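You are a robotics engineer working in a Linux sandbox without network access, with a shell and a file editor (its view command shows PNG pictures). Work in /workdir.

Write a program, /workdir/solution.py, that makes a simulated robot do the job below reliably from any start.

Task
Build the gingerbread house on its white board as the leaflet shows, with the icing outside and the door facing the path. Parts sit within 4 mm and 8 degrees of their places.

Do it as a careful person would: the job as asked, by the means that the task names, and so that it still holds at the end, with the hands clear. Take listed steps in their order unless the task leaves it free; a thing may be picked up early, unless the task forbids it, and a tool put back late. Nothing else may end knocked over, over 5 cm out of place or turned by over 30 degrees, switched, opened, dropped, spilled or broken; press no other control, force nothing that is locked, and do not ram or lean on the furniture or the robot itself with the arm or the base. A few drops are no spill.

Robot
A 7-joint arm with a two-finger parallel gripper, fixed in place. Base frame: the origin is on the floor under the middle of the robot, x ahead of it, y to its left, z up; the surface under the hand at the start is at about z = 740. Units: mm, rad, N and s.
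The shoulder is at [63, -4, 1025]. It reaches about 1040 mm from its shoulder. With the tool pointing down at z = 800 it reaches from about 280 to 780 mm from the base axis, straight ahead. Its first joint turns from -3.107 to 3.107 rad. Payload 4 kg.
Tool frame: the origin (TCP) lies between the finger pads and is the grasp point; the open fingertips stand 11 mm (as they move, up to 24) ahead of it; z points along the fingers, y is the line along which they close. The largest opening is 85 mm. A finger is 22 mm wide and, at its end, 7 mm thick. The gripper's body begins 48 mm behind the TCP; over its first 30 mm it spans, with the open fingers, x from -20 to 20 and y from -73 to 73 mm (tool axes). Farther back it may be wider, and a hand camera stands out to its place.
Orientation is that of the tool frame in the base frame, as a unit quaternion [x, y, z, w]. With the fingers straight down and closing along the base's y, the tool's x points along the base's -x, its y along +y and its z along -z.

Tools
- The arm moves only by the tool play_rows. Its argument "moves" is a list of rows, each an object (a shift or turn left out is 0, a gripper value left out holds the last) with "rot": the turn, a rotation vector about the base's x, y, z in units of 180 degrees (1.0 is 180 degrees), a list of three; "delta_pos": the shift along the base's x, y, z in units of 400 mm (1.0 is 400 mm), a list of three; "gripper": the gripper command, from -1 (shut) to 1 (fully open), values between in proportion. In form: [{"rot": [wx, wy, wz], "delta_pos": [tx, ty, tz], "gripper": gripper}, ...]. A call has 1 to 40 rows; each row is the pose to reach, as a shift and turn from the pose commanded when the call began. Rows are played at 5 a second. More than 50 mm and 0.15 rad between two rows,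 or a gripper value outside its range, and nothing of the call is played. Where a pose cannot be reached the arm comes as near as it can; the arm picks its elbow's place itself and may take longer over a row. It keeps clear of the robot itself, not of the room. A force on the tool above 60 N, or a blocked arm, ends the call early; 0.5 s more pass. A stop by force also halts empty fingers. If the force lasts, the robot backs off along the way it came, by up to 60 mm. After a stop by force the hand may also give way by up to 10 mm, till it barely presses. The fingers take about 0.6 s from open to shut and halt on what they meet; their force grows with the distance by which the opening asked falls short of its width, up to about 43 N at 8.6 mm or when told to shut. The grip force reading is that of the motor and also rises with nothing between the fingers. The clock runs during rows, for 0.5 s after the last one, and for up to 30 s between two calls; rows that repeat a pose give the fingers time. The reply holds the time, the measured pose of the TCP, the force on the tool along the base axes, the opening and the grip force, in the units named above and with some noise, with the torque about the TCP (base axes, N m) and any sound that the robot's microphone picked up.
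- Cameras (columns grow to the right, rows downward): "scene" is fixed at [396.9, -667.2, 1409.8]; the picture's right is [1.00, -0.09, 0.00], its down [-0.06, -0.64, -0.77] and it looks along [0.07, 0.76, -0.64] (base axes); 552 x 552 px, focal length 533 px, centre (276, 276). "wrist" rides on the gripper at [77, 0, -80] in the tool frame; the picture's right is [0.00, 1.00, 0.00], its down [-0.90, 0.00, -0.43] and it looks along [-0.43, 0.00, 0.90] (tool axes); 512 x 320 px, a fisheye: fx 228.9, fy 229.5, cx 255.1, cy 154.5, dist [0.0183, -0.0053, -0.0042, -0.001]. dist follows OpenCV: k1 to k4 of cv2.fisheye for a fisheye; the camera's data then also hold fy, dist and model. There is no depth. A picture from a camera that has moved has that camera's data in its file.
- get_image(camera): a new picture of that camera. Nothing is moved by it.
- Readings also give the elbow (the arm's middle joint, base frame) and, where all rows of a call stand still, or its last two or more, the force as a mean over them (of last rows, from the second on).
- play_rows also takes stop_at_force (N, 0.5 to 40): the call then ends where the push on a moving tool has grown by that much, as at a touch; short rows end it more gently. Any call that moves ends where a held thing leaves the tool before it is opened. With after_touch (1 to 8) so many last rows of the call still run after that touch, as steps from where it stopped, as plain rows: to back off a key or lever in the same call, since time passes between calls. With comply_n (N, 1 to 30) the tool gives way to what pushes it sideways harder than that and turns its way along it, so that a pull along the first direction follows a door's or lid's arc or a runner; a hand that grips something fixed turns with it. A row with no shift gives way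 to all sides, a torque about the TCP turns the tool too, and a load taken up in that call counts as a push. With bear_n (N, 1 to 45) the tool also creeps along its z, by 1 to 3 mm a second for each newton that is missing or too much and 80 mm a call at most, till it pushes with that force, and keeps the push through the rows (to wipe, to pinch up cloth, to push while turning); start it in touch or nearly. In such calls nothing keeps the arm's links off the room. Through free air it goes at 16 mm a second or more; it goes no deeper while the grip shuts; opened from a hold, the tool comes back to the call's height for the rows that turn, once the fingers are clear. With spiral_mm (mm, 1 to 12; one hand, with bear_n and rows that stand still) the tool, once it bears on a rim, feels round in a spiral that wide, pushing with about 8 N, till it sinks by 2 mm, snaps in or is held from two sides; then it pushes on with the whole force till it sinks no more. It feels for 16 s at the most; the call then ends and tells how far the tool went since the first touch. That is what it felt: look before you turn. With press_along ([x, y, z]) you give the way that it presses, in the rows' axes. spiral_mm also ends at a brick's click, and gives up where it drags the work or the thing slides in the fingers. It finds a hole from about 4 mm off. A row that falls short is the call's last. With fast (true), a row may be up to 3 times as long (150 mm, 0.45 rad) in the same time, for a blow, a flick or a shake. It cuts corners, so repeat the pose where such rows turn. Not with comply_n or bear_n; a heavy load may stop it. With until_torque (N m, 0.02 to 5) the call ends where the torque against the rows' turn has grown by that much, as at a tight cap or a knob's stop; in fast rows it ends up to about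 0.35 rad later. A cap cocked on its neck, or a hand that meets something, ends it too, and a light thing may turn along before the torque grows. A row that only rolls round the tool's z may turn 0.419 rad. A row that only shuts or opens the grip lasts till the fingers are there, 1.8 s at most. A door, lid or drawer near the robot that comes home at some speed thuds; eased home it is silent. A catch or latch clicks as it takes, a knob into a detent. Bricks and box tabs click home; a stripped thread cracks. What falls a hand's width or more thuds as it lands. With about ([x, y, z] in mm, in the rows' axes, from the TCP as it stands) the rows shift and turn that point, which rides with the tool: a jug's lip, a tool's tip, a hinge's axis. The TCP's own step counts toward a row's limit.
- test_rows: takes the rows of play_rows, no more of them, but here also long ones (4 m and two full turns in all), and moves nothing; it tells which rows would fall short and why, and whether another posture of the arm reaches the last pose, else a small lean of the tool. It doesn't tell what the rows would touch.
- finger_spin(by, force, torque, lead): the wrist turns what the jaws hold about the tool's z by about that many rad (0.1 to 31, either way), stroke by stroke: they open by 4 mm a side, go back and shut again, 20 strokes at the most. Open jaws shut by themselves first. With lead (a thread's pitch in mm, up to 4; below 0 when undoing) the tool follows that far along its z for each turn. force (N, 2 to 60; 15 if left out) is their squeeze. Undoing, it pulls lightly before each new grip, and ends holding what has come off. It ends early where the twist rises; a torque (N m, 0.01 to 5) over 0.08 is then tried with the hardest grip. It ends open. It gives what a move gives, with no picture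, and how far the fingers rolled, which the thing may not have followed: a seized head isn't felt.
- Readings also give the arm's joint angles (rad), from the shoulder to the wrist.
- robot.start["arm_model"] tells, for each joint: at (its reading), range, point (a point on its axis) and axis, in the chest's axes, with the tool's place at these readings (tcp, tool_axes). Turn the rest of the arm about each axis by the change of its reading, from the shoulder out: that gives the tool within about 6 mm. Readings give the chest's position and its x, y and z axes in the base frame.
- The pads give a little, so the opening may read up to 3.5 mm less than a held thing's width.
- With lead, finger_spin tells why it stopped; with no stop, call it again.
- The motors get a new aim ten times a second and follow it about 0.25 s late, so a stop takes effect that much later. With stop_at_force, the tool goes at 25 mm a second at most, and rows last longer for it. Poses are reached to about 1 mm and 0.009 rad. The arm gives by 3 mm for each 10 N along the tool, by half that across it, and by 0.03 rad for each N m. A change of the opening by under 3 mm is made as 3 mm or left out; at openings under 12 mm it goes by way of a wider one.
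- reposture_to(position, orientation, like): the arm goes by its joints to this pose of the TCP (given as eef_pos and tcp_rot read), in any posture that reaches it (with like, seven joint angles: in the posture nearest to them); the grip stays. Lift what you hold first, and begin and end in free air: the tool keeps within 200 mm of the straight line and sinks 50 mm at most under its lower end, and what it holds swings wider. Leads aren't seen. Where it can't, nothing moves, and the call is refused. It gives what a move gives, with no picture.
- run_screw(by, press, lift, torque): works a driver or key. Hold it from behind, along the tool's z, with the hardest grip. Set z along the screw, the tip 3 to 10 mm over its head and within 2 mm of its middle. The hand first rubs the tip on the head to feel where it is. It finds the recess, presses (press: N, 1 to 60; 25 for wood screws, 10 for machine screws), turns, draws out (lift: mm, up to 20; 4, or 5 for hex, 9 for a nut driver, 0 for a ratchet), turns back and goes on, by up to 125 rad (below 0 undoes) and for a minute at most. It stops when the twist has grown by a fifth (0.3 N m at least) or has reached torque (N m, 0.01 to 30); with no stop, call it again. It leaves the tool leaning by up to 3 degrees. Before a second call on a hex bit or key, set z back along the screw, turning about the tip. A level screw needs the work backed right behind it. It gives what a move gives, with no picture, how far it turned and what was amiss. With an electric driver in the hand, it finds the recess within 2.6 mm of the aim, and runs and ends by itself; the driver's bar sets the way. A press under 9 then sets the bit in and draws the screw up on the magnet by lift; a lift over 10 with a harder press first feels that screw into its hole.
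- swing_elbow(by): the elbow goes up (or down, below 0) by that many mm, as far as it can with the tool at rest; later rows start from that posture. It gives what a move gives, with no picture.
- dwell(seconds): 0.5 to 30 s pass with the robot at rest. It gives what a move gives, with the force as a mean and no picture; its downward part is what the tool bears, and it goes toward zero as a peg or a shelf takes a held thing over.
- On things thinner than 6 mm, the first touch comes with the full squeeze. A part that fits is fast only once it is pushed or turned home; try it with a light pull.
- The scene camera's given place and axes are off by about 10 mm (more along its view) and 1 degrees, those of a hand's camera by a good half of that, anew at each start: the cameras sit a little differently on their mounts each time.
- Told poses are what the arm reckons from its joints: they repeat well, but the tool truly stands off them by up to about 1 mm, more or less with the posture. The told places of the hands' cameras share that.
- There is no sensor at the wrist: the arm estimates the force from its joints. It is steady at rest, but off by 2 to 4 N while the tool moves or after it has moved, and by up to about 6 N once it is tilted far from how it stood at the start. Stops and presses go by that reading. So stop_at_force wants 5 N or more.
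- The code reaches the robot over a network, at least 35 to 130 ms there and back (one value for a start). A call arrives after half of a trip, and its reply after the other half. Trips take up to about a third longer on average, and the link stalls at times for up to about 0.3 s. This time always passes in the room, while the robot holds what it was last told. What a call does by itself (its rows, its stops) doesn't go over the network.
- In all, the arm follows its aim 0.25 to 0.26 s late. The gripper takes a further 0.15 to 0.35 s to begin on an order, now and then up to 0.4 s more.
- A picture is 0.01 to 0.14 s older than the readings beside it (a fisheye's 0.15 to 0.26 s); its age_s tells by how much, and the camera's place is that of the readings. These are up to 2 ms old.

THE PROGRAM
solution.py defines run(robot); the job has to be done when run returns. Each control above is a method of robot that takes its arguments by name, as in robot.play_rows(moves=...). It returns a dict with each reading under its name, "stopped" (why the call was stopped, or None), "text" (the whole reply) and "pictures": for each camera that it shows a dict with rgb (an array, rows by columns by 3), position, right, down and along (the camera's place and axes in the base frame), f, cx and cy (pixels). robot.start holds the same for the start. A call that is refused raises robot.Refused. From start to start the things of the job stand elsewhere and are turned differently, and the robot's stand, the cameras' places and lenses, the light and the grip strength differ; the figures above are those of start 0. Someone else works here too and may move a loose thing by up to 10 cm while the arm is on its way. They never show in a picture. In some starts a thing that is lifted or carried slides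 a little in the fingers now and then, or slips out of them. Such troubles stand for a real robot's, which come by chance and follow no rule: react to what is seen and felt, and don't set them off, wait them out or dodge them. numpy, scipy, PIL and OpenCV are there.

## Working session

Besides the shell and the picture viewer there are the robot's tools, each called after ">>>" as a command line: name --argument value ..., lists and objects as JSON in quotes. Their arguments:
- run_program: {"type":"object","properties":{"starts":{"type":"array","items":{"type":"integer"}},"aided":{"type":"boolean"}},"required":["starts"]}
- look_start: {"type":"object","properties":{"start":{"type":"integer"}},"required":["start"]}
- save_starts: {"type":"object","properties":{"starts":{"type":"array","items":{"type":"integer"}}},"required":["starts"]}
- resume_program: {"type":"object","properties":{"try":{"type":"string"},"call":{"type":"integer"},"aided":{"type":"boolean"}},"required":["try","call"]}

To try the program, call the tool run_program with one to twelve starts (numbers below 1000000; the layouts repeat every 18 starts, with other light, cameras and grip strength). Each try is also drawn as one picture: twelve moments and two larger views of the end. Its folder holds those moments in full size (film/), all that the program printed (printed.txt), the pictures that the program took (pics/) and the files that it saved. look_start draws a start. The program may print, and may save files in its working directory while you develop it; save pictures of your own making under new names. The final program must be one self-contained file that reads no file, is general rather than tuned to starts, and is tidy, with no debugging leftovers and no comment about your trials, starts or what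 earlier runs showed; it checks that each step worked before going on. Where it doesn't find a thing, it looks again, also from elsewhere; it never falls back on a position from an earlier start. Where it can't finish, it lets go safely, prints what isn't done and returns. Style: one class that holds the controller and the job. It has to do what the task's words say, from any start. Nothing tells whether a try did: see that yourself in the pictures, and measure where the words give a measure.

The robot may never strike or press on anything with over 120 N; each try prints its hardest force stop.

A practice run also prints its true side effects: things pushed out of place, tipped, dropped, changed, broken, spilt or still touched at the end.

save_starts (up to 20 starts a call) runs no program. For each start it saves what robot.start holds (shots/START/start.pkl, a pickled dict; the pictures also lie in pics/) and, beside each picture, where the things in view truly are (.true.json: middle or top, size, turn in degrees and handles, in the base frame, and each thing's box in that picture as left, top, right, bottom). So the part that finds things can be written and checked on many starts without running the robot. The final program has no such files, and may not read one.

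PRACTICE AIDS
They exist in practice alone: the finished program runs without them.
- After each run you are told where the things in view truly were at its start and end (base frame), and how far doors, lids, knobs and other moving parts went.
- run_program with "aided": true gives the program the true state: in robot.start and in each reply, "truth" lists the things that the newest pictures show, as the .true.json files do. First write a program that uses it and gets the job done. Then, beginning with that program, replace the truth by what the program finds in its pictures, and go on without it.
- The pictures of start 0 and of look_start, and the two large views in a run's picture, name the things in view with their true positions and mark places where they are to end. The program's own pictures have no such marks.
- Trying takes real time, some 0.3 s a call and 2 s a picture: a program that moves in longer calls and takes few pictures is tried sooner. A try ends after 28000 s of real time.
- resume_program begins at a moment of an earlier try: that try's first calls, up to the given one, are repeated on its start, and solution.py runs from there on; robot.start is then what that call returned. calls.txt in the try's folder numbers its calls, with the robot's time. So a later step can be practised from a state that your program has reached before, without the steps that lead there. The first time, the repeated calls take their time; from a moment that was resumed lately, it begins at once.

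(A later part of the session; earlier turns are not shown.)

```bash
cd /workdir; sed -n 900,1370p ginger.py
```

```text
            part.lost = placed(self.where(part), part.shape.centre)
            part.parent = part.local = None
            return False
        unclear = loose and (loose.tumbled or loose is self.chimney
                             or (self.probe(self.picture, loose, False)[1] != PLAIN).sum() < 40)
        found = loose is None or self.track(self.picture, loose, self.side_view() if unclear else [])
        if part:
            self.check_hold(part)
        return found

    def search(self, picture, thing, centre, span, doubt=1):
        """Looks for a loose thing in a picture, and puts it at the best place if that is sure."""
        before, trials, maps = thing.local, [], self.unexplained(picture, thing)
        for frame in self.candidates(picture, maps, thing, pose(z=TABLE + thing.height), centre, span, 6):
            thing.local, spread = frame, self.spread(thing)
            spread[2] = max(spread[2], doubt)
            share = self.fit([picture], [(thing, spread)], (7, 4, 2))[0]
            points, colours, weights = self.probe(picture, thing, True)
            column, row = np.clip(project(picture, points).round().astype(int), 0, np.array(maps.shape[1::-1]) - 1).T
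            likeness = np.where(in_view(picture, project(picture, points)), maps[row, column, colours], 0.35) @ weights
            trials.append((share, likeness, thing.local))
        share, likeness, frame = max(trials, key=lambda trial: trial[0] + trial[1])
        self.say("search", thing, share, likeness, frame)
        sure = min(share - SURE.get(thing.name, 0.6), likeness - 0.45) > max(0.6 - likeness, 0)
        thing.local = frame if sure else before
        return sure

    def say(self, *words):
        pass

    def hidden(self, part, camera):
        """The share of a part that other things hide from a camera."""
        points, behind = placed(self.where(part), part.shape.probes[::10]), False
        for thing in self.things:
            if thing is not part and self.where(thing) is not None:
                ends = placed(np.linalg.inv(self.where(thing)), np.vstack([camera[:3, 3], points]))
                behind |= cast(thing.shape, ends[0], ends[1:] - ends[0])[0] < 1
        return np.mean(behind)

    def viewpoint(self, spot, height, roll=None, subject=None):
        """Takes the wrist camera to where it sees a spot on the table, and a part there, from some height."""
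        options, roll = [], self.reply["joint angles"][6] if roll is None else roll
        for yaw, tilt in itertools.product(range(0, 360, 15), (0, -15, -30, 15)):
            tool = pose(yaw=yaw) @ pose(pitch=tilt) @ DOWN
            camera = tool @ CAMERA
            tool[:3, 3] = np.r_[spot[:2], TABLE] + camera[:3, 2] * height / camera[2, 2] - camera[:3, 3]
            if np.isfinite(strain(tool)) and (self.leaflet.local is not None or tool[0, 3] < 640):
                price = strain(tool) + 15 * abs(arm_joints(tool)[6] - roll) + abs(tilt + 10) / 2
                options.append((price + (150 * self.hidden(subject, tool @ CAMERA) if subject else 0), tool))
        points = self.obstacles()
        for _, tool in sorted(options, key=lambda option: option[0]):
            if self.room(tool, points, self.reply["finger_gap"], self.held()) > 30:
                return self.travel(tool)
        return False

    def find(self, thing, doubt=1):
        """Looks for a loose thing that isn't where it was thought to be: near there first, then all over."""
        if thing.tumbled:
            return self.rummage(thing, placed(thing.local, thing.shape.centre))
        stack = [other for other in self.roofs + [self.tray]
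                 if other.parent is None and other.local is not None and not other.tumbled]

        def views():
            if thing.local is not None:
                yield thing.local[:2, 3], 330
            yield from ((np.array(spot), 400) for spot in SURVEY)
            before = thing.local
            if self.search(self.look("scene"), thing, np.array(SURVEY[0]), (350, 550), 12):
                spot, thing.local = thing.local[:2, 3], before
                yield from ((spot, height) for height in (330, 250))

        for spot, height in views():
            self.viewpoint(spot, height)
            picture = self.look()
            group = [thing]
            if thing in stack:
                group = [other for other in stack if other is thing or not self.track(picture, other)]
            if thing in self.search_all(picture, group, spot, doubt):
                return picture
            if thing.local is not None and self.track(picture, thing):
                return picture
        if thing.name in KINDS and thing.local is not None:
            return self.rummage(thing, thing.local[:3, 3])
        raise RuntimeError(f"the {thing.name} is nowhere to be seen")

    def rummage(self, part, lost):
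        """Looks for a part that may lie in any way, from several sides: where it was lost, and then elsewhere."""
        part.parent, part.tumbled, pictures = None, True, []
        for spot, rolls in [(lost, (1.1, -1.1)), (lost, (2.4, 0))] + [(spot, (1.1, -1.1)) for spot in SURVEY]:
            part.local = None
            for roll in np.array(rolls) * np.copysign(1, self.reply["joint angles"][6]):
                if self.viewpoint(np.array(spot), 290, roll):
                    self.set_opening(85)
                    pictures = pictures[-3:] + [self.look()]
            for holder in self.holders if pictures else ():
                self.track(pictures[-1], holder)
            if pictures and self.search_tumbled(pictures + self.side_view(), part, np.array(spot[:2])):
                return pictures[-1]
        raise RuntimeError(f"the {part.name} has fallen and is nowhere to be seen")

    def traces(self, picture, part):
        """Where a picture speaks for a part (1: its colours where nothing else has them) or against it (-1)."""
        maps = self.unexplained(picture, part)
        shown = maps[..., np.intersect1d(part.shape.colours, (GINGER, RED, GREEN))].max(2)
        filled = cv2.morphologyEx(np.maximum(shown, maps[..., RED]), cv2.MORPH_CLOSE, np.ones((15, 15)))
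        return ramp(shown, 0.3, 0.6) - ramp(filled, 0.3, 0)

    def silhouettes(self, cover, part, spot):
        """Poses near a spot in which a part covers its traces, the best first; it tends to lie square to a holder."""
        cell = np.clip(part.shape.radius / 14, 3.5, 5)
        border, inner, storeys = (int(length / cell) + 1 for length in (part.shape.radius, 130, 70))
        steps, heights = cell * np.arange(-inner - border, inner + border + 1), cell * np.arange(storeys + 2 * border)
        xs, ys = np.meshgrid(spot[0] + steps, spot[1] + steps, indexing="ij")
        grid = np.stack(np.broadcast_arrays(xs, ys, TABLE + heights[:, None, None]), -1)
        field, found, width = np.array([cover(storey) for storey in grid], np.float32), [], 2 * inner + 1
        holder = min(self.board.local, self.rack.local, key=lambda frame: np.linalg.norm(frame[:2, 3] - spot))
        for roll, yaw in itertools.product(np.arange(0, 181, 22.5), range(0, 360, 15)):
            for spin in np.arange(0, 360, 360 / max(4 * round(4 * np.sin(np.radians(roll))) * part.sided, 1)):
                rest = resting(part.shape, holder @ pose(roll=roll, yaw=yaw) @ pose(yaw=spin), 0)
                cells = (placed(rest, part.shape.tinted) / cell).round().astype(int) + [border, border, 0]
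                score = sum(field[k:k + storeys, i:i + width, j:j + width] for i, j, k in cells) / len(cells)
                score[heights[:storeys] > 23] -= 0.15
                square = part.sided and spin % 180 == 0 and yaw % 90 == 0
                for _ in range(3 if square else 1):
                    k, i, j = np.unravel_index(score.argmax(), score.shape)
                    found.append((score[k, i, j] + 0.2 * square, pose(*grid[k, i + border, j + border]) @ rest))
                    score[:, max(i - 2, 0):i + 3, max(j - 2, 0):j + 3] = -1
        return [frame for _, frame in sorted(found, key=lambda entry: -entry[0])]

    def search_tumbled(self, pictures, part, spot):
        """Looks for a part in every attitude, and puts it at the pose that all the pictures bear out, if any."""
        freedom, traces = np.r_[np.ones(5), part.sided], [self.traces(picture, part) for picture in pictures]

        def cover(points):
            tables = [project(picture, points) for picture in pictures]
            return np.mean([sampled(trace, table) * in_view(picture, table)
                            for picture, trace, table in zip(pictures, traces, tables)], 0)

        def weigh(frame, reaches=(4, 3, 2, 2), leeway=3.5):
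            part.local = frame
            share = self.fit(pictures, [(part, 12 * freedom)], reaches)[0]
            likeness = np.mean(sorted(self.likeness(picture, part) for picture in pictures)[-2:])
            covered = cover(placed(part.local, part.shape.tinted)[None]).mean()
            adrift = max(abs(self.clearance(part)) / leeway - 1, 0)
            return share + likeness + min(covered, 0.4) - 0.7 * adrift, share, covered, part.local

        def ranked(trials):
            return sorted(trials, key=lambda trial: -trial[0])

        rough = ranked(weigh(frame, (7, 4, 2), 8) for frame in self.silhouettes(cover, part, spot)[:120])
        trials, middle = ranked(weigh(trial[-1]) for trial in rough[:16]), pose(*part.shape.centre)
        shifts = [pose(*step * sign) for step in 6 * np.diag(freedom) for sign in (1, -1)]
        for changes in ([pose(roll=180), pose(pitch=180), pose(yaw=180)], shifts, shifts):
            best = trials[0][-1] @ middle
            trials = ranked(trials + [weigh(best @ change @ np.linalg.inv(middle)) for change in changes])
        merit, share, covered, best = trials[0]
        distinct = part.shape.radius > 55 or covered > 0.5
        sure = covered > 0.15 and min(share - 0.7, merit - 1.84) > -0.08 * distinct
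        best = max([best, best @ pose(yaw=180)], key=functools.partial(self.evidence, pictures, part))
        part.local = best if sure else None
        if sure and part.name == "stick":
            self.bed(part)
        self.say("tumbled", part, part.local, merit, share, best)
        return sure

    def evidence(self, pictures, part, frame):
        """How many of a loose part's marks the pictures show where some pose has them, less those they don't."""
        part.local, evidence = frame, 0
        for marks in filter(None, (self.marks(picture, [part], 2) for picture in pictures)):
            met = (marks.merit * (np.abs(marks.spot) < marks.leeway[:, None])).max(1) > 0.2
            evidence += (met - 0.45) @ marks.trust
        self.say("iced", part, frame, evidence)
        return evidence

    def search_all(self, picture, things, spot, doubt):
        """Looks for things that may have been moved together, and returns those that were found."""
        before = [thing.local for thing in things]
        for thing in things:
            thing.local = None
        found = [thing for thing in things if self.search(picture, thing, spot, (280, 280), doubt)]
        for thing, local in zip(things, before):
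            if thing.local is None:
                thing.local = local
        return found

    def calibrate(self, overview):
        """Finds how the wrist camera really sits, from views of the board with the hand turned about."""
        eye = self.eyes["wrist"]
        for _ in range(4):
            pictures, middle = [overview], self.board.local[:2, 3]
            self.board.local = levelled(self.board.local, TABLE + self.board.height)
            side = np.sign(self.reply["joint angles"][6])
            for height, roll, shift in ((270, 1.8, (-30, 50)), (230, 0, (-60, 0)), (230, -1.8, (-30, -50))):
                if not self.viewpoint(middle + shift, height, roll * side):
                    continue
                pictures.append(self.look())
                others, self.things = self.things, [self.board]
                self.fit(pictures, [(eye, [5, 5, 8, 0.7, 0.7, 0.7]), (self.board, [10, 10, 0, 0, 0, 3])],
                         (20, 12, 6, 3, 2))
                shares = [self.fit([picture], [(eye, [0] * 6)], (2,))[0] for picture in pictures]
                self.things = others
                self.say("calibrate", eye, shares, eye.local, self.board.local)
                if min(shares) < 0.65:
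                    break
            else:
                if len(pictures) > 2:
                    return pictures
            eye.local = np.eye(4)
            overview = self.find(self.board, 12)
        raise RuntimeError("the wrist camera's views of the board don't agree")

    def survey(self):
        """Finds the board and the leaflet, calibrates the wrist camera, and then finds all the rest."""
        self.develop("wrist", self.robot.start["pictures"]["wrist"])
        self.eyes["wrist"].white = None
        overview = self.find(self.board, 12)
        if not self.search(overview, self.leaflet, np.array([820, 100]), (150, 300), 12):
            self.find(self.leaflet, 12)
        pictures = self.calibrate(overview)
        self.fit(pictures, [(self.leaflet, self.spread(self.leaflet))], (8, 4, 2))
        loose = self.roofs + [self.tray, self.chimney, self.rack]
        for spot in SURVEY[1:]:
            if self.viewpoint(spot, 400):
                pictures.append(self.look())
                for thing in loose:
                    if thing.local is None and (thing is self.rack) == (spot is SURVEY[2]):
                        self.search(pictures[-1], thing, np.array(spot), (330, 260))
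        for thing in loose:
            if thing.local is None:
                pictures.append(self.find(thing))
        eye = self.eyes["wrist"]
        self.fit(pictures, [(eye, [2, 2, 2, 0.4, 0.4, 0.4])]
                 + [(thing, self.spread(thing)) for thing in loose + [self.board]], (4, 3, 2))
        self.say("survey", eye.local)

    # Moving

    def note(self, reply):
        self.reply = reply
        self.hand.local = pose(*reply["eef_pos"] + self.bias)
        self.hand.local[:3, :3] = Rotation.from_quat(reply["tcp_rot"]).as_matrix()

    def play(self, poses, **guard):
        """Takes the tool through some poses; tells whether it got to the last one without a stop.

        A guarded move that ends bearing on something takes its push off again.
        """
        arrived = True
        for first in range(0, len(poses), 40):
            here, batch = self.hand.local, poses[first:first + 40]
            rows = [{"delta_pos": ((goal[:3, 3] - here[:3, 3]) / 400).tolist(),
                     "rot": (Rotation.from_matrix(goal[:3, :3] @ here[:3, :3].T).as_rotvec() / np.pi).tolist(),
                     "gripper": 2 * self.opening / 85 - 1} for goal in batch]
            self.note(self.robot.play_rows(moves=rows, **guard))
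            lag = offset(self.hand.local, batch[-1])
            if self.reply["stopped"] or not near(self.hand.local, batch[-1], 8, 3):
                self.say("short", self.reply["stopped"], self.reply["force"], lag)
                arrived = False
            if "stop_at_force" in guard and not self.reply["stopped"] and np.linalg.norm(lag[:3]) > 2:
                self.say("relax", self.reply["force"], lag)
                self.play([self.hand.local @ nudge(-lag)] * 3)
            if not arrived:
                break
        return arrived

    def move(self, goal, step=20, **guard):
        return self.play(straight(self.hand.local, goal, step) + [goal], **guard)

    def lower(self):
        """Lowers the hand till it, or what it holds, touches something."""
        height = self.underside(self.hand.local, self.reply["finger_gap"], self.held()) - TABLE
        self.move(pose(z=-height) @ self.hand.local, 4, stop_at_force=6)

    def set_opening(self, opening):
        if opening != self.opening:
            self.opening = opening
            self.play([self.hand.local] * 6)

    def route(self, goal):
        """A clear way to a tool pose, high enough for things that get moved: up, across and down, or else None."""
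        start, points, gap, load = self.hand.local, self.obstacles(), self.reply["finger_gap"], self.held()
        ends = [(tool[:3, 3], self.room(tool, points, gap, load)) for tool in (start, goal)]
        floor = self.obstacles(self.leaflet)[:, 2].max(initial=TABLE) + 10
        if np.linalg.norm((goal - start)[:2, 3]) < 60:
            floor = TABLE

        def clear(poses, margin, growth):
            return all(self.room(tool, points, gap, load)
                       > min([margin] + [room - 2 + growth * np.linalg.norm(tool[:3, 3] - end) for end, room in ends])
                       for tool in poses[::4] + poses)

        def lifts(tool, aside):
            found = [tool]
            for lifted in (raised(pose(*aside) @ tool, height) for height in range(30, 241, 30)):
                if arm_joints(lifted) is None or not clear(straight(found[-1], lifted, 10), 3, 0):
                    break
                found.append(lifted)
            return [(30 * k + 4 * max(floor - self.underside(lifted, gap, load), 0), found[:k + 1])
                    for k, lifted in enumerate(found) if arm_joints(lifted) is not None]

        for asides in ([(0, 0)], [(0, 0)] + arc(0, 0, 20, end=315, count=8)):
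            columns = (max((lifts(tool, aside) for aside in asides), key=lambda column: len(column[:5]))
                       for tool in (start, goal))
            pairs = sorted(itertools.product(*columns), key=lambda pair: pair[0][0] + pair[1][0])
            for margin, drawn_in, ((_, up), (_, down)) in itertools.product((22, 10), (0, 0.4, 0.8), pairs):
                crossing = [arm_joints(up[-1]), arm_joints(down[-1])]
                crossing[0][6] = np.unwrap([self.reply["joint angles"][6], crossing[0][6]])[1]
                if drawn_in:
                    crossing.insert(1, np.mean(crossing, 0) + drawn_in * np.array([0, -0.8, 0, 0.8, 0, 0, 0]))
                if crossing[1][3] < 2.4 and clear(swing(crossing, 3), margin, margin / 100):
                    return [[tool for a, b in zip(leg[:-1], leg[1:]) for tool in straight(a, b, 36)]
                            for leg in (up + up[-1:] + swing(crossing), down[::-1])]
        return None

    def unwind(self):
        """Brings the arm, in short hops well above the table, back into the posture for which ways are planned."""
        rest = pose(480, 0, 1050, yaw=90 if self.hand.local[1, 0] < 0 else -90) @ DOWN
        self.play(sum(self.route(rest) or [], []))
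        start, end = self.reply["joint angles"], arm_joints(rest)
        stations = np.linspace(start, end, int(np.abs(end - start).max() / 0.25) + 2)[1:]
        tools, points = tool_poses(stations), self.obstacles()
        self.say("unwind", self.hand.local, self.reply["joint angles"], tools[:, 2, 3].min())
        if all(tool[2, 3] > 980 and self.room(tool, points, 85, self.held()) > 30 for tool in tools):
            with contextlib.suppress(self.robot.Refused):
                for joints, tool in zip(stations, tools):
                    self.note(self.robot.reposture_to(
                        position=tool[:3, 3].tolist(), like=joints.tolist(),
                        orientation=Rotation.from_matrix(tool[:3, :3]).as_quat().tolist()))
        self.say("unwound", self.hand.local, self.reply["joint angles"])

    def travel(self, goal, halt=False):
        """Goes to a tool pose, or with halt only as far as the last way down; tells whether it got there."""
        for attempt in range(3):
            if attempt == 2 or (self.reply["joint angles"][5] < 0 and not near(self.hand.local, goal, 200, 30)):
                self.unwind()
            legs = self.route(goal)
            if legs is None:
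                self.say("no route", self.hand.local, goal)
                return False
            way = legs[0] if halt else legs[0] + legs[1]
            if self.play(way + way[-1:] * 2):
                return True
            if self.reply["stopped"]:
                return False
        return False

    def approach(self, loose, aim):
        """Comes down to a pose beside a loose thing in stages, and follows the thing in a picture at each."""
        for stage in range(4):
            arrived = self.travel(aim(), halt=stage == 0)
            if not self.check(loose) or not arrived:
                return False
            if near(self.hand.local, aim(), 4, 4):
                return True
        return False

    # Planning

    def grasps(self, part):
        """Tool poses in the part's axes, each with its openings (snug in tight places) and a price if awkward."""
        tilts = [(tilt, 0) for tilt in range(-60, 61, 10)]
        if part.name == "stick":
            tilts += itertools.product((-10, 0, 10), (-15, 15))
        for (x, z, price), yaw, (tilt, lean) in itertools.product(part.pivots, part.yaws, tilts):
            extra, ahead, price = 0, 0, price + abs(tilt) * 0.5 + tilt ** 2 / 100 + 5 * abs(lean)
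            if part.name == "roof":
                ahead = 0.12 * tilt - 6.6 * np.sign(tilt)
                z = 9 + 11 * abs(np.sin(np.radians(tilt))) + part.depth * np.cos(np.radians(tilt))
                price += 12 * abs(np.cos(np.radians(yaw))) + 15 * (abs(tilt) > 40)
            if part.name == "chimney" and yaw % 180:
                extra, price = 17, price + 15
            pads, attitude = pose(z=FINGERTIP - part.depth), pose(ahead, roll=lean, pitch=tilt) @ DOWN
            yield SimpleNamespace(
                tool=pose(x, 0, z, yaw=yaw) @ attitude @ np.linalg.inv(pads), pads=pads,
                price=price, gap=part.gap + extra, grip=part.grip, width=part.width, release=part.width + 11 + extra,
                snug=part.width + 8 + extra, hover=part.hover, spare=part.spare, slack=part.slack, rim=False,
                entry=None)

    def rim_grasps(self, part, source):
        """Grasps for a fallen part: the fingers' corners go down beside it, nearly to what it lies or leans on."""
        steep = source[2, 2] > 0.7
        tilts = [30, -30, 45, -45, 60, -60] + [0] * (part.name != "roof") + [75, -75, 88, -88] * int(steep)
        up = source[:3, 1] * np.sign(source[2, 1]) if steep else VERTICAL
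        for (y, z, axis, width, depth, price), side, tilt in itertools.product(part.rims, (1, -1), tilts):
            across = source[:3, axis] * side
            if abs(across[2]) < 0.6:
                down, tool = unit(across * (across @ up) - up), pose(*placed(source, np.array([0, y, z])))
                tool[:3, :3] = np.c_[np.cross(across, down), across, down]
                corner = np.array([-11 * np.sign(tilt), 0, fingertip(width)])
                held = tool @ pose(z=depth, pitch=tilt) @ pose(*-corner)
                yield SimpleNamespace(
                    tool=np.linalg.inv(source) @ held, pads=pose(*offset(held, tool)[:3]), price=price + abs(tilt) / 4,
                    gap=min(width + 22, 85), grip=width - 4 if part.grip else 0, width=width if part.grip else 7,
                    snug=min(width + 12, 85), release=min(max(width + 11, 30), 85), hover=70, spare=LIFT,
                    slack=[0.8] * 5 + [0.8 * part.sided], rim=True, entry=None)

    def options(self, part, source, targets):
        """The grasps with which the arm can both take a part and set it at one of the targets, the easiest first.

        One that has been balked is dearer, and after a second time it is left out.
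        """
        found, fallen = [], source[2, 2] < (0.98 if part.width == 7 and part.parent is None else 0.7)
        for grasp in itertools.chain(self.grasps(part), self.rim_grasps(part, source) if fallen else ()):
            balks = sum(near(source @ grasp.tool, tool, 8, 10) for tool in part.balked)
            price = (grasp.price + (30 * balks if balks < 2 else np.inf)
                     + max(strain(above(source, z) @ grasp.tool) for z in (0, grasp.hover)) / 2)
            for number, target in enumerate(targets if np.isfinite(price) else []):
                total = price + max(strain(above(target, z) @ grasp.tool) for z in (0, part.foot + 25))
                camera_beneath = (target @ grasp.tool)[2, 0] < (-0.93 if part.sided or not grasp.rim else -0.6)
                if np.isfinite(total) and not camera_beneath:
                    roll = arm_joints(target @ grasp.tool)[6] - arm_joints(source @ grasp.tool)[6]
                    found.append(SimpleNamespace(**dict(vars(grasp), price=total + 1.5 * abs(roll), target=number)))
        return sorted(found, key=lambda grasp: grasp.price)

    def plan(self, part, targets, source=None, margin=ROOMY):
        """The easiest such grasp that also keeps the hand off everything else, or None."""
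        source, points = self.where(part) if source is None else source, self.obstacles(part)
        for grasp in self.options(part, source, targets):
            if margin == TIGHT:
                grasp.gap = grasp.snug
            ends = (targets[grasp.target], grasp.release, ROOMY), (source, grasp.gap, margin)
            if all(self.room(above(frame, z) @ grasp.tool, points, gap) > least
                   for z in (6 * grasp.rim, 20, 40) for frame, gap, least in ends):
                return grasp
        return None

    def targets(self, part, holder, seat):
        return [self.where(holder) @ seat @ pose(yaw=turn) for turn in part.turns]

    def easiest(self, parts, places):
        """The part and place to go on with, a fallen part first, such that its twin has an easy way too."""
        prices = [[getattr(self.plan(part, self.targets(part, self.board, place)), "price", 500) for place in places]
                  for part in parts]
        order = min(itertools.permutations(range(len(parts))),
                    key=lambda order: sum(prices[i][j] for i, j in enumerate(order)))
        first = min(range(len(parts)), key=lambda i: (not parts[i].tumbled, prices[i][order[i]]))
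        return parts[first], places[order[first]]

    def shifts(self, holder, part, place):
        """Poses of a holder, a little way off and clear of the other things, that bring a part within reach."""
        before, others, found = holder.local, self.obstacles(*self.family(holder)), []
        margin = min(8, gap_to(holder.shape, placed(np.linalg.inv(before), others)) - 1)
        for heading, length, turn in itertools.product(range(90, 271, 30), (20, 40), range(-20, 21, 10)):
            holder.local = pose(*pose(yaw=heading)[:2, 0] * length) @ before @ pose(yaw=turn)
            if all(gap_to(holder.shape, placed(np.linalg.inv(frame), others)) > margin
                   for frame in straight(before, holder.local, 15)):
                for grasp in self.options(part, self.where(part), self.targets(part, self.board, place))[:1]:
                    found.append((grasp.price + abs(turn) / 2 + length / 5, holder.local))
        holder.local = before
        return [goal for _, goal in sorted(found, key=lambda entry: entry[0])]

    def well_inside(self, spot):
        """Whether a spot lies safely away from the table's edges."""
        front = min(placed(holder.local, holder.shape.corners)[:, 0].min() for holder in self.holders)
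        return max(front + 60, 440) <= spot[0] < 840 and -330 <= spot[1] <= 480

    def free_spots(self, part, radius, count=8):
        """Some spots with that much room for a part: on the holders, and on the table away from its edge."""
        def free(spots, *left_out):
            points = self.obstacles(part, *left_out)[:, :2]
            return [spot for spot in spots if np.linalg.norm(points - spot[:2], axis=1).min() > radius + 8]

        table = free(filter(self.well_inside, np.array(box(range(440, 801, 30), range(-330, 481, 30), [TABLE]))))
        table.sort(key=lambda spot: np.linalg.norm(spot - self.where(part)[:3, 3]))
        return table[::len(table) // count + 1] + [
            spot for holder in self.holders
            for spot in free(placed(holder.local, np.array(box([0], (-60, -20, 20, 60), [0]))), holder)]

    def stands(self, part):
        """Seats in which a part can be gripped anew, in groups: free origins, then standing, then lying."""
        kind = [other for other in self.parts if other.name == part.name]
```

```bash
cd /workdir; sed -n 1370,1821p ginger.py
```

```text
        kind = [other for other in self.parts if other.name == part.name]
        origins = [self.origins[other.number] for other in kind if other.number in self.origins]
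        yaws = ((0, 180) if part.sided else part.turns) if part.tumbled else (0,)
        yield [(holder, seat @ pose(yaw=yaw)) for holder, seat in origins for yaw in yaws
               if not any(near(self.where(holder) @ seat, self.where(other), 20, 10 if other.tumbled else 181)
                          for other in kind)]
        if part.tumbled:
            spots = self.free_spots(part, part.shape.radius)
            for turns in (part.stands, part.lies):
                seats = [pose(*spot, yaw=yaw) @ resting(part.shape, turn, 0)
                         for spot, yaw, turn in itertools.product(spots, range(0, 360, 45), turns)]
                yield [(None, seat) for seat in seats if not near(seat, self.where(part), 10, 10)]

    def pinches(self, part, source):
        """Ways to get a finger under a fallen part's edge, the easiest first: the open and the shut hand's pose."""
        others, own, found = self.obstacles(part), placed(source, part.shape.cloud), []
        for edge, angle, skew, spin in itertools.product(part.edges, range(0, 41, 10), range(-50, 51, 25), (0, 180)):
            under = edge @ pose(pitch=180 * ((source @ edge)[2, 2] > 0))
            hand = pose(yaw=skew) @ pose(y=-12, roll=-90) @ pose(yaw=spin)
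            entry = under @ pose(z=3.5, roll=angle) @ pose(z=3 - PINCH / 2) @ hand
            inward = [source @ entry @ pose(z=-back) for back in (0, 15, 30, 45)]
            upward = [pose(z=height) @ inward[0] for height in (15, 40, 65, 90)]
            price = max(map(strain, (inward[0], inward[-1], upward[-1]))) + angle + abs(skew) / 2
            if (np.isfinite(price) and self.room(inward[0], own, PINCH) > 1.5
                    and all(self.room(tool, others, PINCH) > 3 for tool in inward + upward)):
                normal = np.abs(edge[:3, 2])
                found.append(SimpleNamespace(
                    price=price, edge=edge, entry=entry, tool=under @ hand, pads=pose(z=18), width=7, release=18,
                    hover=45, slack=np.r_[2 - 1.7 * normal, 0.5 + 1.5 * normal], rim=True, target=0))
        return sorted(found, key=lambda pinch: pinch.price)

    def landing(self, part, pinch):
        """A tool pose at which a pinched part stands on its far edge, icing up, and the hand can draw back; or None."""
        points, found = self.obstacles(part), []
        load = SimpleNamespace(shape=part.shape, local=np.linalg.inv(pinch.tool))
        flat, *leans = (resting(part.shape, pose(roll=-slope) @ np.linalg.inv(pinch.edge), 0)
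                        for slope in (0, 25, 33, 45))
        for spot, yaw in itertools.product(self.free_spots(part, 45, 60), range(0, 360, 30)):
            frame = pose(*spot, yaw=yaw)
            gap = gap_to(part.shape, placed(np.linalg.inv(frame @ flat), points[points[:, 2] > spot[2] + 3]))
            for rank, lean in enumerate(leans if gap > 8 else []):
                tool = frame @ lean @ pinch.tool
                way = [tool, tool @ pose(z=-45), pose(z=15) @ tool, pose(z=40) @ tool]
                found.append((max(map(strain, way)) + 10 * rank + np.linalg.norm(spot[:2]) / 6 - gap, way))
        for price, way in sorted(found, key=lambda entry: entry[0]):
            if (np.isfinite(price) and all(self.room(tool, points, 46) > 5 for tool in way[:2])
                    and all(self.room(tool, points, 7, load) > 12 for tool in way[2:])):
                return way[0]
        return None

    def drags(self, part):
        """Spots to which a lying part's middle can be slid and where it can be gripped, the nearest first."""
        points, middle = self.obstacles(part), placed(part.local, part.shape.centre)
        points = points[points[:, 2] > placed(part.local, part.shape.corners)[:, 2].min() + 4]
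        headings = [pose(yaw=heading)[:3, 0] for heading in range(0, 360, 15)]
        margin = min(gap_to(part.shape, placed(np.linalg.inv(part.local), points)), 4) - 1.5
        for length in range(15, 241, 15):
            headings = [heading for heading in headings if gap_to(
                part.shape, placed(np.linalg.inv(part.local), points - length * heading)) > margin]
            for heading in sorted(headings, key=lambda heading: heading[:2] @ (middle[:2] - SURVEY[0])):
                goal, spot = pose(*length * heading) @ part.local, middle + length * heading
                if length % 30 == 0 and self.well_inside(spot) and (
                        self.plan(part, [goal], goal, 2 * ROOMY) or self.pinches(part, goal)):
                    yield spot

    def stroke(self, part, spot):
        """The tool poses by which the shut fingers press on a part's middle and take it to a spot, or None."""
        inverse, points, found = np.linalg.inv(part.local), self.obstacles(part), []
        top = placed(part.local, part.shape.centre) + 100 * VERTICAL
        top[2] -= cast(part.shape, placed(inverse, top), -inverse[None, :3, 2])[0][0]
        shift = (spot - top)[:2]
        for yaw, tilt in itertools.product(range(0, 360, 15), range(-45, 46, 15)):
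            tool = pose(*top, yaw=yaw) @ DOWN @ pose(pitch=tilt) @ pose(11 * np.sign(tilt), z=-FINGERTIP)
            way = [pose(z=30) @ tool, tool] + straight(tool, pose(*shift + 10 * unit(shift)) @ tool, 8)
            found.append((max(strain(way[k]) for k in (0, 1, -1)) + abs(abs(tilt) - 15), way))
        return next((way for price, way in sorted(found, key=lambda entry: entry[0])
                     if np.isfinite(price) and all(self.room(tool, points, 0) > 3 for tool in way)), None)

    # Handling

    def reach(self, part, grasp):
        """Brings the open fingers round a part; if it wasn't where it was thought to be, finds it anew."""
        self.set_opening(grasp.gap)
        loose = part.parent or part
        before = loose.local
        if self.approach(loose, lambda: above(self.where(part), grasp.hover) @ grasp.tool):
            if part.parent:
                self.review([self.picture], part)
                self.fit([self.picture], [(part, part.play)], (5, 3, 2))
            tool, clear = (above(self.where(part), height) @ grasp.tool for height in (0, grasp.hover))
            if self.move(clear) and self.move(tool, 5, stop_at_force=8) and self.check(loose):
                better = self.where(part) @ grasp.tool
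                if near(tool, better, 3, 4) or (part.tumbled and near(tool, better, 8, 8)
                                                and self.move(better, 2, stop_at_force=8)):
                    return True
            self.move(clear, 8)
        if loose.tumbled:
            part.balked.append(before @ grasp.tool)
        self.find(loose)
        if part.parent and near(before, loose.local, 5, 3):
            part.lost = placed(self.where(part), part.shape.centre)
            self.recover(part, [(part.parent, part.seat)])
        return False

    def grip(self, part, grasp):
        """Closes the fingers on a part, and sets it straight if it leans; tells whether it is in them."""
        if not self.reach(part, grasp):
            return False
        if part.name == "roof" and not grasp.rim:
            self.set_opening(23)
            frame, self.opening = self.where(part), grasp.grip
            self.play([frame @ pose(z=1.2 * k) @ grasp.tool for k in range(2, 8)])
            part.local = part.local @ pose(z=offset(frame, self.hand.local @ np.linalg.inv(grasp.tool))[2] - 2)
        self.set_opening(grasp.grip)
        if part.parent and self.misplaced(part) and rise(part.seat, part.anchor) < 3.5:
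            self.move(self.where(part.parent) @ part.seat @ grasp.tool, 1.5, stop_at_force=15)
            part.local = part.seat
        pinch = grasp.tool @ grasp.pads
        error = offset(pinch, np.linalg.inv(self.where(part)) @ self.hand.local @ grasp.pads)
        self.say("gripped", part, self.reply["finger_gap"], self.reply["gripper_force"], error)
        error *= [1, 0, 1, 1, 1, 1] if grasp.rim or part.name in ("roof", "stick") else FLAT_SLIDE
        part.parent, part.grasp, part.lifted = self.hand, grasp, False
        part.local = part.anchor = grasp.pads @ np.linalg.inv(pinch @ nudge(error))
        self.check(None)
        part.anchor, part.gripped, part.lifted = part.local, part.local, True
        return part.parent is self.hand

    def take(self, part, grasp, origin):
        """Lifts a part clear of its origin; one that slides too far in the fingers is set down again."""
        if grasp.entry is not None:
            return self.pinch_up(part, grasp)
        if not self.grip(part, grasp):
            return False
        source = self.where(origin[0]) @ origin[1]
        up = source[:3, 2] if source[2, 2] > 0.97 else VERTICAL
        self.move(pose(*up * LIFT) @ self.hand.local, 8)
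        if not self.check(None):
            return False
        if part.name == "roof" or grasp.rim:
            part.anchor = part.local
        if (self.where(part) - source)[:3, 3] @ up > LIFT - grasp.spare:
            return True
        if self.sink(part, *origin) or self.put(part, *origin):
            self.release(part, *origin)
        return False

    def over(self, part, holder, seat, height, aside=0):
        """The tool pose that has the held part some height short of a seat."""
        return above(self.where(holder) @ pose(y=-aside) @ seat, height) @ np.linalg.inv(part.local)

    def sink(self, part, holder, seat):
        """Lowers a held part into a seat, by feel if it has slid, and stirs it on the rim; tells whether it is home."""
        def short():
            return rise(self.where(holder) @ seat, self.where(part))

        for radius in (1, 1.8, None):
            slid = rise(self.hand.local @ part.anchor, self.hand.local @ part.gripped)
            self.move(self.over(part, holder, seat, -1 - slid * (slid > 3)), 1.5, stop_at_force=9)
            if short() > 2.5 or part.name == "stick":
                self.check(holder)
            if part.parent is not self.hand:
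                return False
            self.say("sunk", part, offset(self.where(holder) @ seat, self.where(part)), self.reply["force"])
            if short() < 2.5 or short() > part.foot + 2 or radius is None or holder is None:
                return short() < (2.5 if radius and holder else 6)
            circle = arc(0, 0, radius, 0, 720, 17, squash=0.7)
            self.play([self.over(part, holder, seat @ pose(x, y), short() - 1.5 - 0.2 * k)
                       for k, (x, y) in enumerate(circle)], stop_at_force=16)

    def put(self, part, holder, seat, aside=0):
        """Brings a held part home into a seat, aiming a little to either side if need be; tells whether it is there."""
        doubt = 2 if part.grasp.rim and not part.sided else 1.5 * part.play[1]
        for seat in [seat @ pose(y=side * doubt) for side in (0, 1, -1, 0)]:
            aim = functools.partial(self.over, part, holder, seat, part.foot + 25, aside)
            if not self.approach(holder, aim):
                if part.parent is not self.hand or holder is None or not self.route(aim()):
                    return False
                self.find(holder)
                continue
            if holder is self.board and part.name in ("wall", "door gable", "roof") and any(
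                    self.misplaced(other) for other in self.family(holder)[1:]):
                return False
            self.move(self.over(part, holder, seat, part.foot + 25), 1.5)
            if self.move(self.over(part, holder, seat, part.foot + 4), 4, stop_at_force=8) and self.check(holder):
                self.say("entry", part, offset(self.where(holder) @ seat, self.where(part)))
                self.move(self.over(part, holder, seat, part.foot + 3), 1.5)
                if self.sink(part, holder, seat):
                    return True
            if part.parent is not self.hand:
                return False
            self.move(self.over(part, holder, seat, part.foot + 25), 8)
        return False

    def release(self, part, holder, seat):
        """Lets go of a part in its seat, backs off till the fingers may shut, and looks whether it has stayed."""
        part.lost = placed(self.where(part), part.shape.centre)
        self.settle(part, holder, seat)
        own = placed(self.where(part), part.shape.cloud)
        for height in part.grasp.hover + np.arange(0, 61, 10):
            clear = pose(*way_up(self.where(part)) * height) @ self.hand.local
            if self.room(clear, own, 0) > 15 * part.grasp.rim:
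                break
        self.set_opening(part.grasp.release)
        self.move(clear, 10)
        if self.check(part.parent or part) and (part.parent is None or self.present(part)):
            part.lost = None
        else:
            self.recover(part, [(holder, seat)])

    def seated(self, part):
        """Tells whether a part is at its seat; it takes two views from different sides to be sure of that."""
        def shown(roll):
            if not (self.viewpoint(self.where(part)[:2, 3], 280, roll, part) and self.check(part.parent)):
                self.picture = self.find(part.parent)
            return self.present(part)

        roll = self.reply["joint angles"][6]
        return shown(roll) and any(shown(roll - np.copysign(turn, roll)) for turn in (1.6, 3.1))

    def recover(self, part, seats):
        """Looks for a part that has left the fingers: in these seats, and then wherever it may have fallen."""
        self.set_opening(max(self.opening, part.gap))
        for holder, seat in sorted(seats, key=lambda s: np.linalg.norm((self.where(s[0]) @ s[1])[:3, 3] - part.lost)):
            self.settle(part, holder, seat)
            if part.parent and self.seated(part):
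                part.lost = None
                return
        self.rummage(part, part.lost)

    def shift(self, holder, part, place):
        """Slides a holder a little, by a part that stands in it, to bring a part or its place within reach."""
        handles = [other for other in self.parts
                   if holder and other.parent is holder and other.name in ("wall", "door gable", "window gable")]
        for goal in self.shifts(holder, part, place) if handles and not holder.shifted else []:
            plans = [(self.plan(handle, [goal @ handle.seat]), handle) for handle in handles]
            plans = sorted((entry for entry in plans if entry[0]), key=lambda entry: entry[0].price)
            for grasp, handle in plans[:1]:
                self.say("shift", holder, holder.local, goal, handle, grasp.price)
                if self.grip(handle, grasp):
                    way = straight(self.hand.local, goal @ np.linalg.inv(holder.local) @ self.hand.local, 2.5, 1)
                    self.play(way + way[-1:], stop_at_force=25)
                    holder.local, holder.shifted = self.where(handle) @ np.linalg.inv(handle.seat), True
                    self.release(handle, holder, handle.seat)
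                return True
        return False

    def carry(self, part, grasp, holder, seat, aside=0):
        """One try at taking a part to a seat; if that fails, the part is left where it came from."""
        self.say("carry", part, grasp.price, grasp.tool, self.where(holder) @ seat)
        origin = (part.parent, part.seat) if part.parent else (None, part.local)
        if part.name == "roof" and not part.tumbled:
            origin = self.tray, np.linalg.inv(self.tray.local) @ part.local
        self.origins.setdefault(part.number, origin)
        seats = [origin]
        if self.take(part, grasp, origin):
            seats.insert(0, (holder, seat @ pose(yaw=part.turns[grasp.target])))
            for (holder, seat), side_step in zip(seats, (aside, 0)):
                if part.parent is self.hand and self.put(part, holder, seat, side_step):
                    self.release(part, holder, seat)
        if part.parent is self.hand:
            raise RuntimeError(f"the {part.name} goes neither into its place nor back")
        if part.local is None:
            self.recover(part, seats)

    def relay(self, part, place, margin):
        """Moves a part to a seat from which the arm gets on better with it; tells whether there is one."""
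        goals = self.targets(part, self.board, place)
        for rank, seats in enumerate(self.stands(part)):
            frames, ways = [self.where(holder) @ seat for holder, seat in seats], []
            for frame, (holder, seat) in zip(frames, seats):
                grasp = len(ways) < 12 and self.plan(part, [frame], margin=margin)
                onward = grasp and self.plan(part, goals, frame)
                if grasp and not onward and part.name == "roof":
                    onward = next(iter(self.pinches(part, frame)), None)
                if onward or (grasp and rank == 0 and part.tumbled):
                    ways.append((grasp.price + getattr(onward, "price", 500), grasp, holder, seat))
            if ways:
                self.carry(part, *min(ways, key=lambda way: way[0])[1:])
                return True
            goals += frames[:24]
        return False

    def slot_in(self, part):
        """Pinches a leaning part by an edge and takes it back to an origin; tells whether there is a way to do that."""
        pinches, points = self.pinches(part, part.local) if part.parent is None else [], self.obstacles(part)
        for pinch, (holder, seat) in itertools.product(pinches, next(self.stands(part))):
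            tools = [above(self.where(holder) @ seat, height) @ pinch.tool for height in (0, 20, 40)]
            if part.name != "roof" and all(
                    np.isfinite(strain(tool)) and self.room(tool, points, pinch.release) > ROOMY for tool in tools):
                self.carry(part, pinch, holder, seat)
                return True
        return False

    def lay_flat(self, part):
        """Pinches a fallen part by an edge and lays it down flat; tells whether there is a way to do that."""
        for pinch in self.pinches(part, part.local)[:12] if part.parent is None else []:
            landing = self.landing(part, pinch)
            if landing is not None:
                self.say("lay_flat", part, pinch.price, part.local, part.local @ pinch.entry, landing)
                if self.pinch_up(part, pinch):
                    self.set_down(part, landing)
                self.rummage(part, part.lost)
                return True
        return False

    def pinch_up(self, part, pinch):
        """Slips a finger under a part's edge, shuts and lifts it; tells whether it has come along."""
        part.lost, before = placed(part.local, part.shape.centre), pinch.entry @ pose(z=-45)
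        part.edges = [edge for edge in part.edges if edge is not pinch.edge]
        self.set_opening(PINCH)
        ready = self.travel(part.local @ before, halt=True) and self.check(part) and self.travel(part.local @ before)
        if not (ready and self.move(part.local @ pinch.entry, 4, stop_at_force=8)):
            self.move(self.hand.local @ pose(z=-45 * ready), 8)
            part.local = None
            return False
        self.set_opening(0)
        self.say("pinched", self.reply["finger_gap"], self.reply["force"])
        self.move(pose(z=90) @ self.hand.local, 5)
        self.say("lifted", self.reply["finger_gap"], self.reply["force"])
        part.parent, part.grasp, part.lifted = self.hand, pinch, False
        part.local = part.anchor = np.linalg.inv(pinch.tool)
        if not self.check(None):
            return False
        self.fit([self.picture] + self.side_view(), [(part, 2 * pinch.slack)], (10, 7, 4, 2))
        self.say("in hand", offset(part.anchor, part.local))
        part.anchor, part.gripped, part.lifted = part.local, part.local, True
        return True

    def set_down(self, part, landing):
        """Sets a pinched part on its far edge, and draws the lower finger out from under it."""
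        self.approach(None, lambda: pose(z=40) @ landing)
        if part.parent is self.hand:
            self.lower()
            self.set_opening(46)
            part.lost = placed(self.where(part), part.shape.centre)
            self.move(self.hand.local @ pose(z=-45), 5, stop_at_force=10)

    def drag(self, part):
        """Slides a fallen part into the open under the fingertips; tells whether there is a way to do that."""
        for spot in itertools.islice(self.drags(part), 12) if part.parent is None and part.local[2, 2] < 0.7 else ():
            if self.stroke(part, spot):
                for _ in range(4):
                    way = self.stroke(part, spot)
                    if way and np.linalg.norm((placed(part.local, part.shape.centre) - spot)[:2]) > 8:
                        self.say("drag", part, part.local, spot, way[1])
                        self.slide(way)
                        self.rummage(part, spot)
                return True
        return False

    def slide(self, way):
        """Sets the shut fingers down at the start of a stroke, and follows it with a light push."""
        self.set_opening(0)
        if self.travel(way[0]):
            self.move(way[1], 3, stop_at_force=6)
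            self.play(way[1:2] * 4 + way[1:], bear_n=6, press_along=[0, 0, -1])
            self.say("slid", self.reply["force"], offset(way[-1], self.hand.local))
            self.move(pose(z=30) @ self.hand.local, 8)

    # The job

    def install(self, part, place, aside):
        """One try at taking a part to its place, or at bringing the two within the arm's reach."""
        for margin in (ROOMY, TIGHT)[:1 + part.tumbled]:
            grasp = self.plan(part, self.targets(part, self.board, place), margin=margin)
            if grasp:
                self.carry(part, grasp, self.board, place, aside)
            if (grasp or self.shift(part.parent, part, place) or (part.name == "roof" and self.lay_flat(part))
                    or self.relay(part, place, margin) or self.slot_in(part) or self.lay_flat(part)):
                return
        if not (self.drag(part) or self.plan(part, [self.where(part)]) and self.shift(self.board, part, place)):
            raise RuntimeError(f"the arm can't take the {part.name} to its place")

    def straighten(self):
        """Sets right the parts on the board that lean or aren't right down."""
        for _ in range(3):
            for part in self.family(self.board)[1:]:
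                grasp = self.misplaced(part) and self.plan(part, [self.board.local @ part.seat])
                if grasp:
                    self.say("straighten", part, offset(part.seat, part.anchor), grasp.price)
                    if self.grip(part, grasp):
                        if rise(self.board.local @ part.seat, self.where(part)) > 3.5:
                            self.move(self.over(part, self.board, part.seat, part.foot + 3), 1.5, stop_at_force=15)
                            self.sink(part, self.board, part.seat)
                        self.release(part, self.board, part.seat)
                    elif part.local is None:
                        self.recover(part, [(self.board, part.seat)])

    def carry_out(self, name, places, aside):
        """Does one step of the leaflet."""
        for _ in range(7 * len(places) + 1):
            self.straighten()
            kind = [part for part in self.parts if part.name == name]
            taken = [part.seat[:3, 3] for part in kind if part.parent is self.board]
            free = [place for place in places if not any(np.allclose(place[:3, 3], spot) for spot in taken)]
            if not free:
                return
            self.install(*self.easiest([part for part in kind if part.parent is not self.board], free), aside)
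        raise RuntimeError(f"the {name} doesn't get to its place")

    def inspect(self):
        """Looks the house over from above and from the side; tells whether all is as it should be."""
        if not (self.viewpoint(placed(self.board.local, np.array([0, -30, 0])), 300) and self.check(self.board)):
            self.picture = self.find(self.board)
        pictures, doubtful = [self.picture] + self.side_view(), []
        for part in self.parts:
            self.review(pictures, part)
            share = self.support(pictures, part, [part.seat @ pose(*step) for step in 10 * np.eye(3)])
            self.say("inspect", part, share)
            if share < 0.4 and part.name in ("roof", "chimney", "tree", "stick"):
                doubtful.append(part)
        for part in doubtful:
            part.lost = placed(self.where(part), part.shape.centre)
            self.recover(part, [(self.board, part.seat)])
        return not self.undone()

    def undone(self):
        return [part.name for part in self.parts
                if part.parent is not self.board or part.lost is not None or self.misplaced(part)]

    def let_go(self):
        """Sets a held part down on a free spot, far from the table's edge in case it topples, and goes up."""
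        part = self.held()
        if part:
            hand, middle = self.hand.local, placed(self.where(part), part.shape.centre)
            middle[2] = self.underside(hand, self.reply["finger_gap"], part) - 40
            spots = self.free_spots(part, part.shape.radius)
            for spot in sorted(spots, key=lambda spot: np.linalg.norm((spot[:2] - [640, 0]) * [4, 1])):
                if self.travel(pose(*spot - middle) @ hand) or self.reply["stopped"]:
                    break
            self.lower()
            self.set_opening(part.gap + 17)
            part.parent = part.local = None
        self.move(raised(self.hand.local, max(1000 - self.hand.local[2, 3], 30)), 15, stop_at_force=15)

    def build(self):
        try:
            if self.rack.local is None:
                self.survey()
            for _ in range(3):
                for step in STEPS:
                    self.carry_out(*step)
                if self.inspect():
                    break
        except Exception as reason:
            print(f"Stopped: {reason}.")
            self.let_go()
        print("Not done: " + ", ".join(self.undone()) + "." if self.undone() else "The house is built.")


def run(robot):
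    HouseBuilder(robot).build()
```

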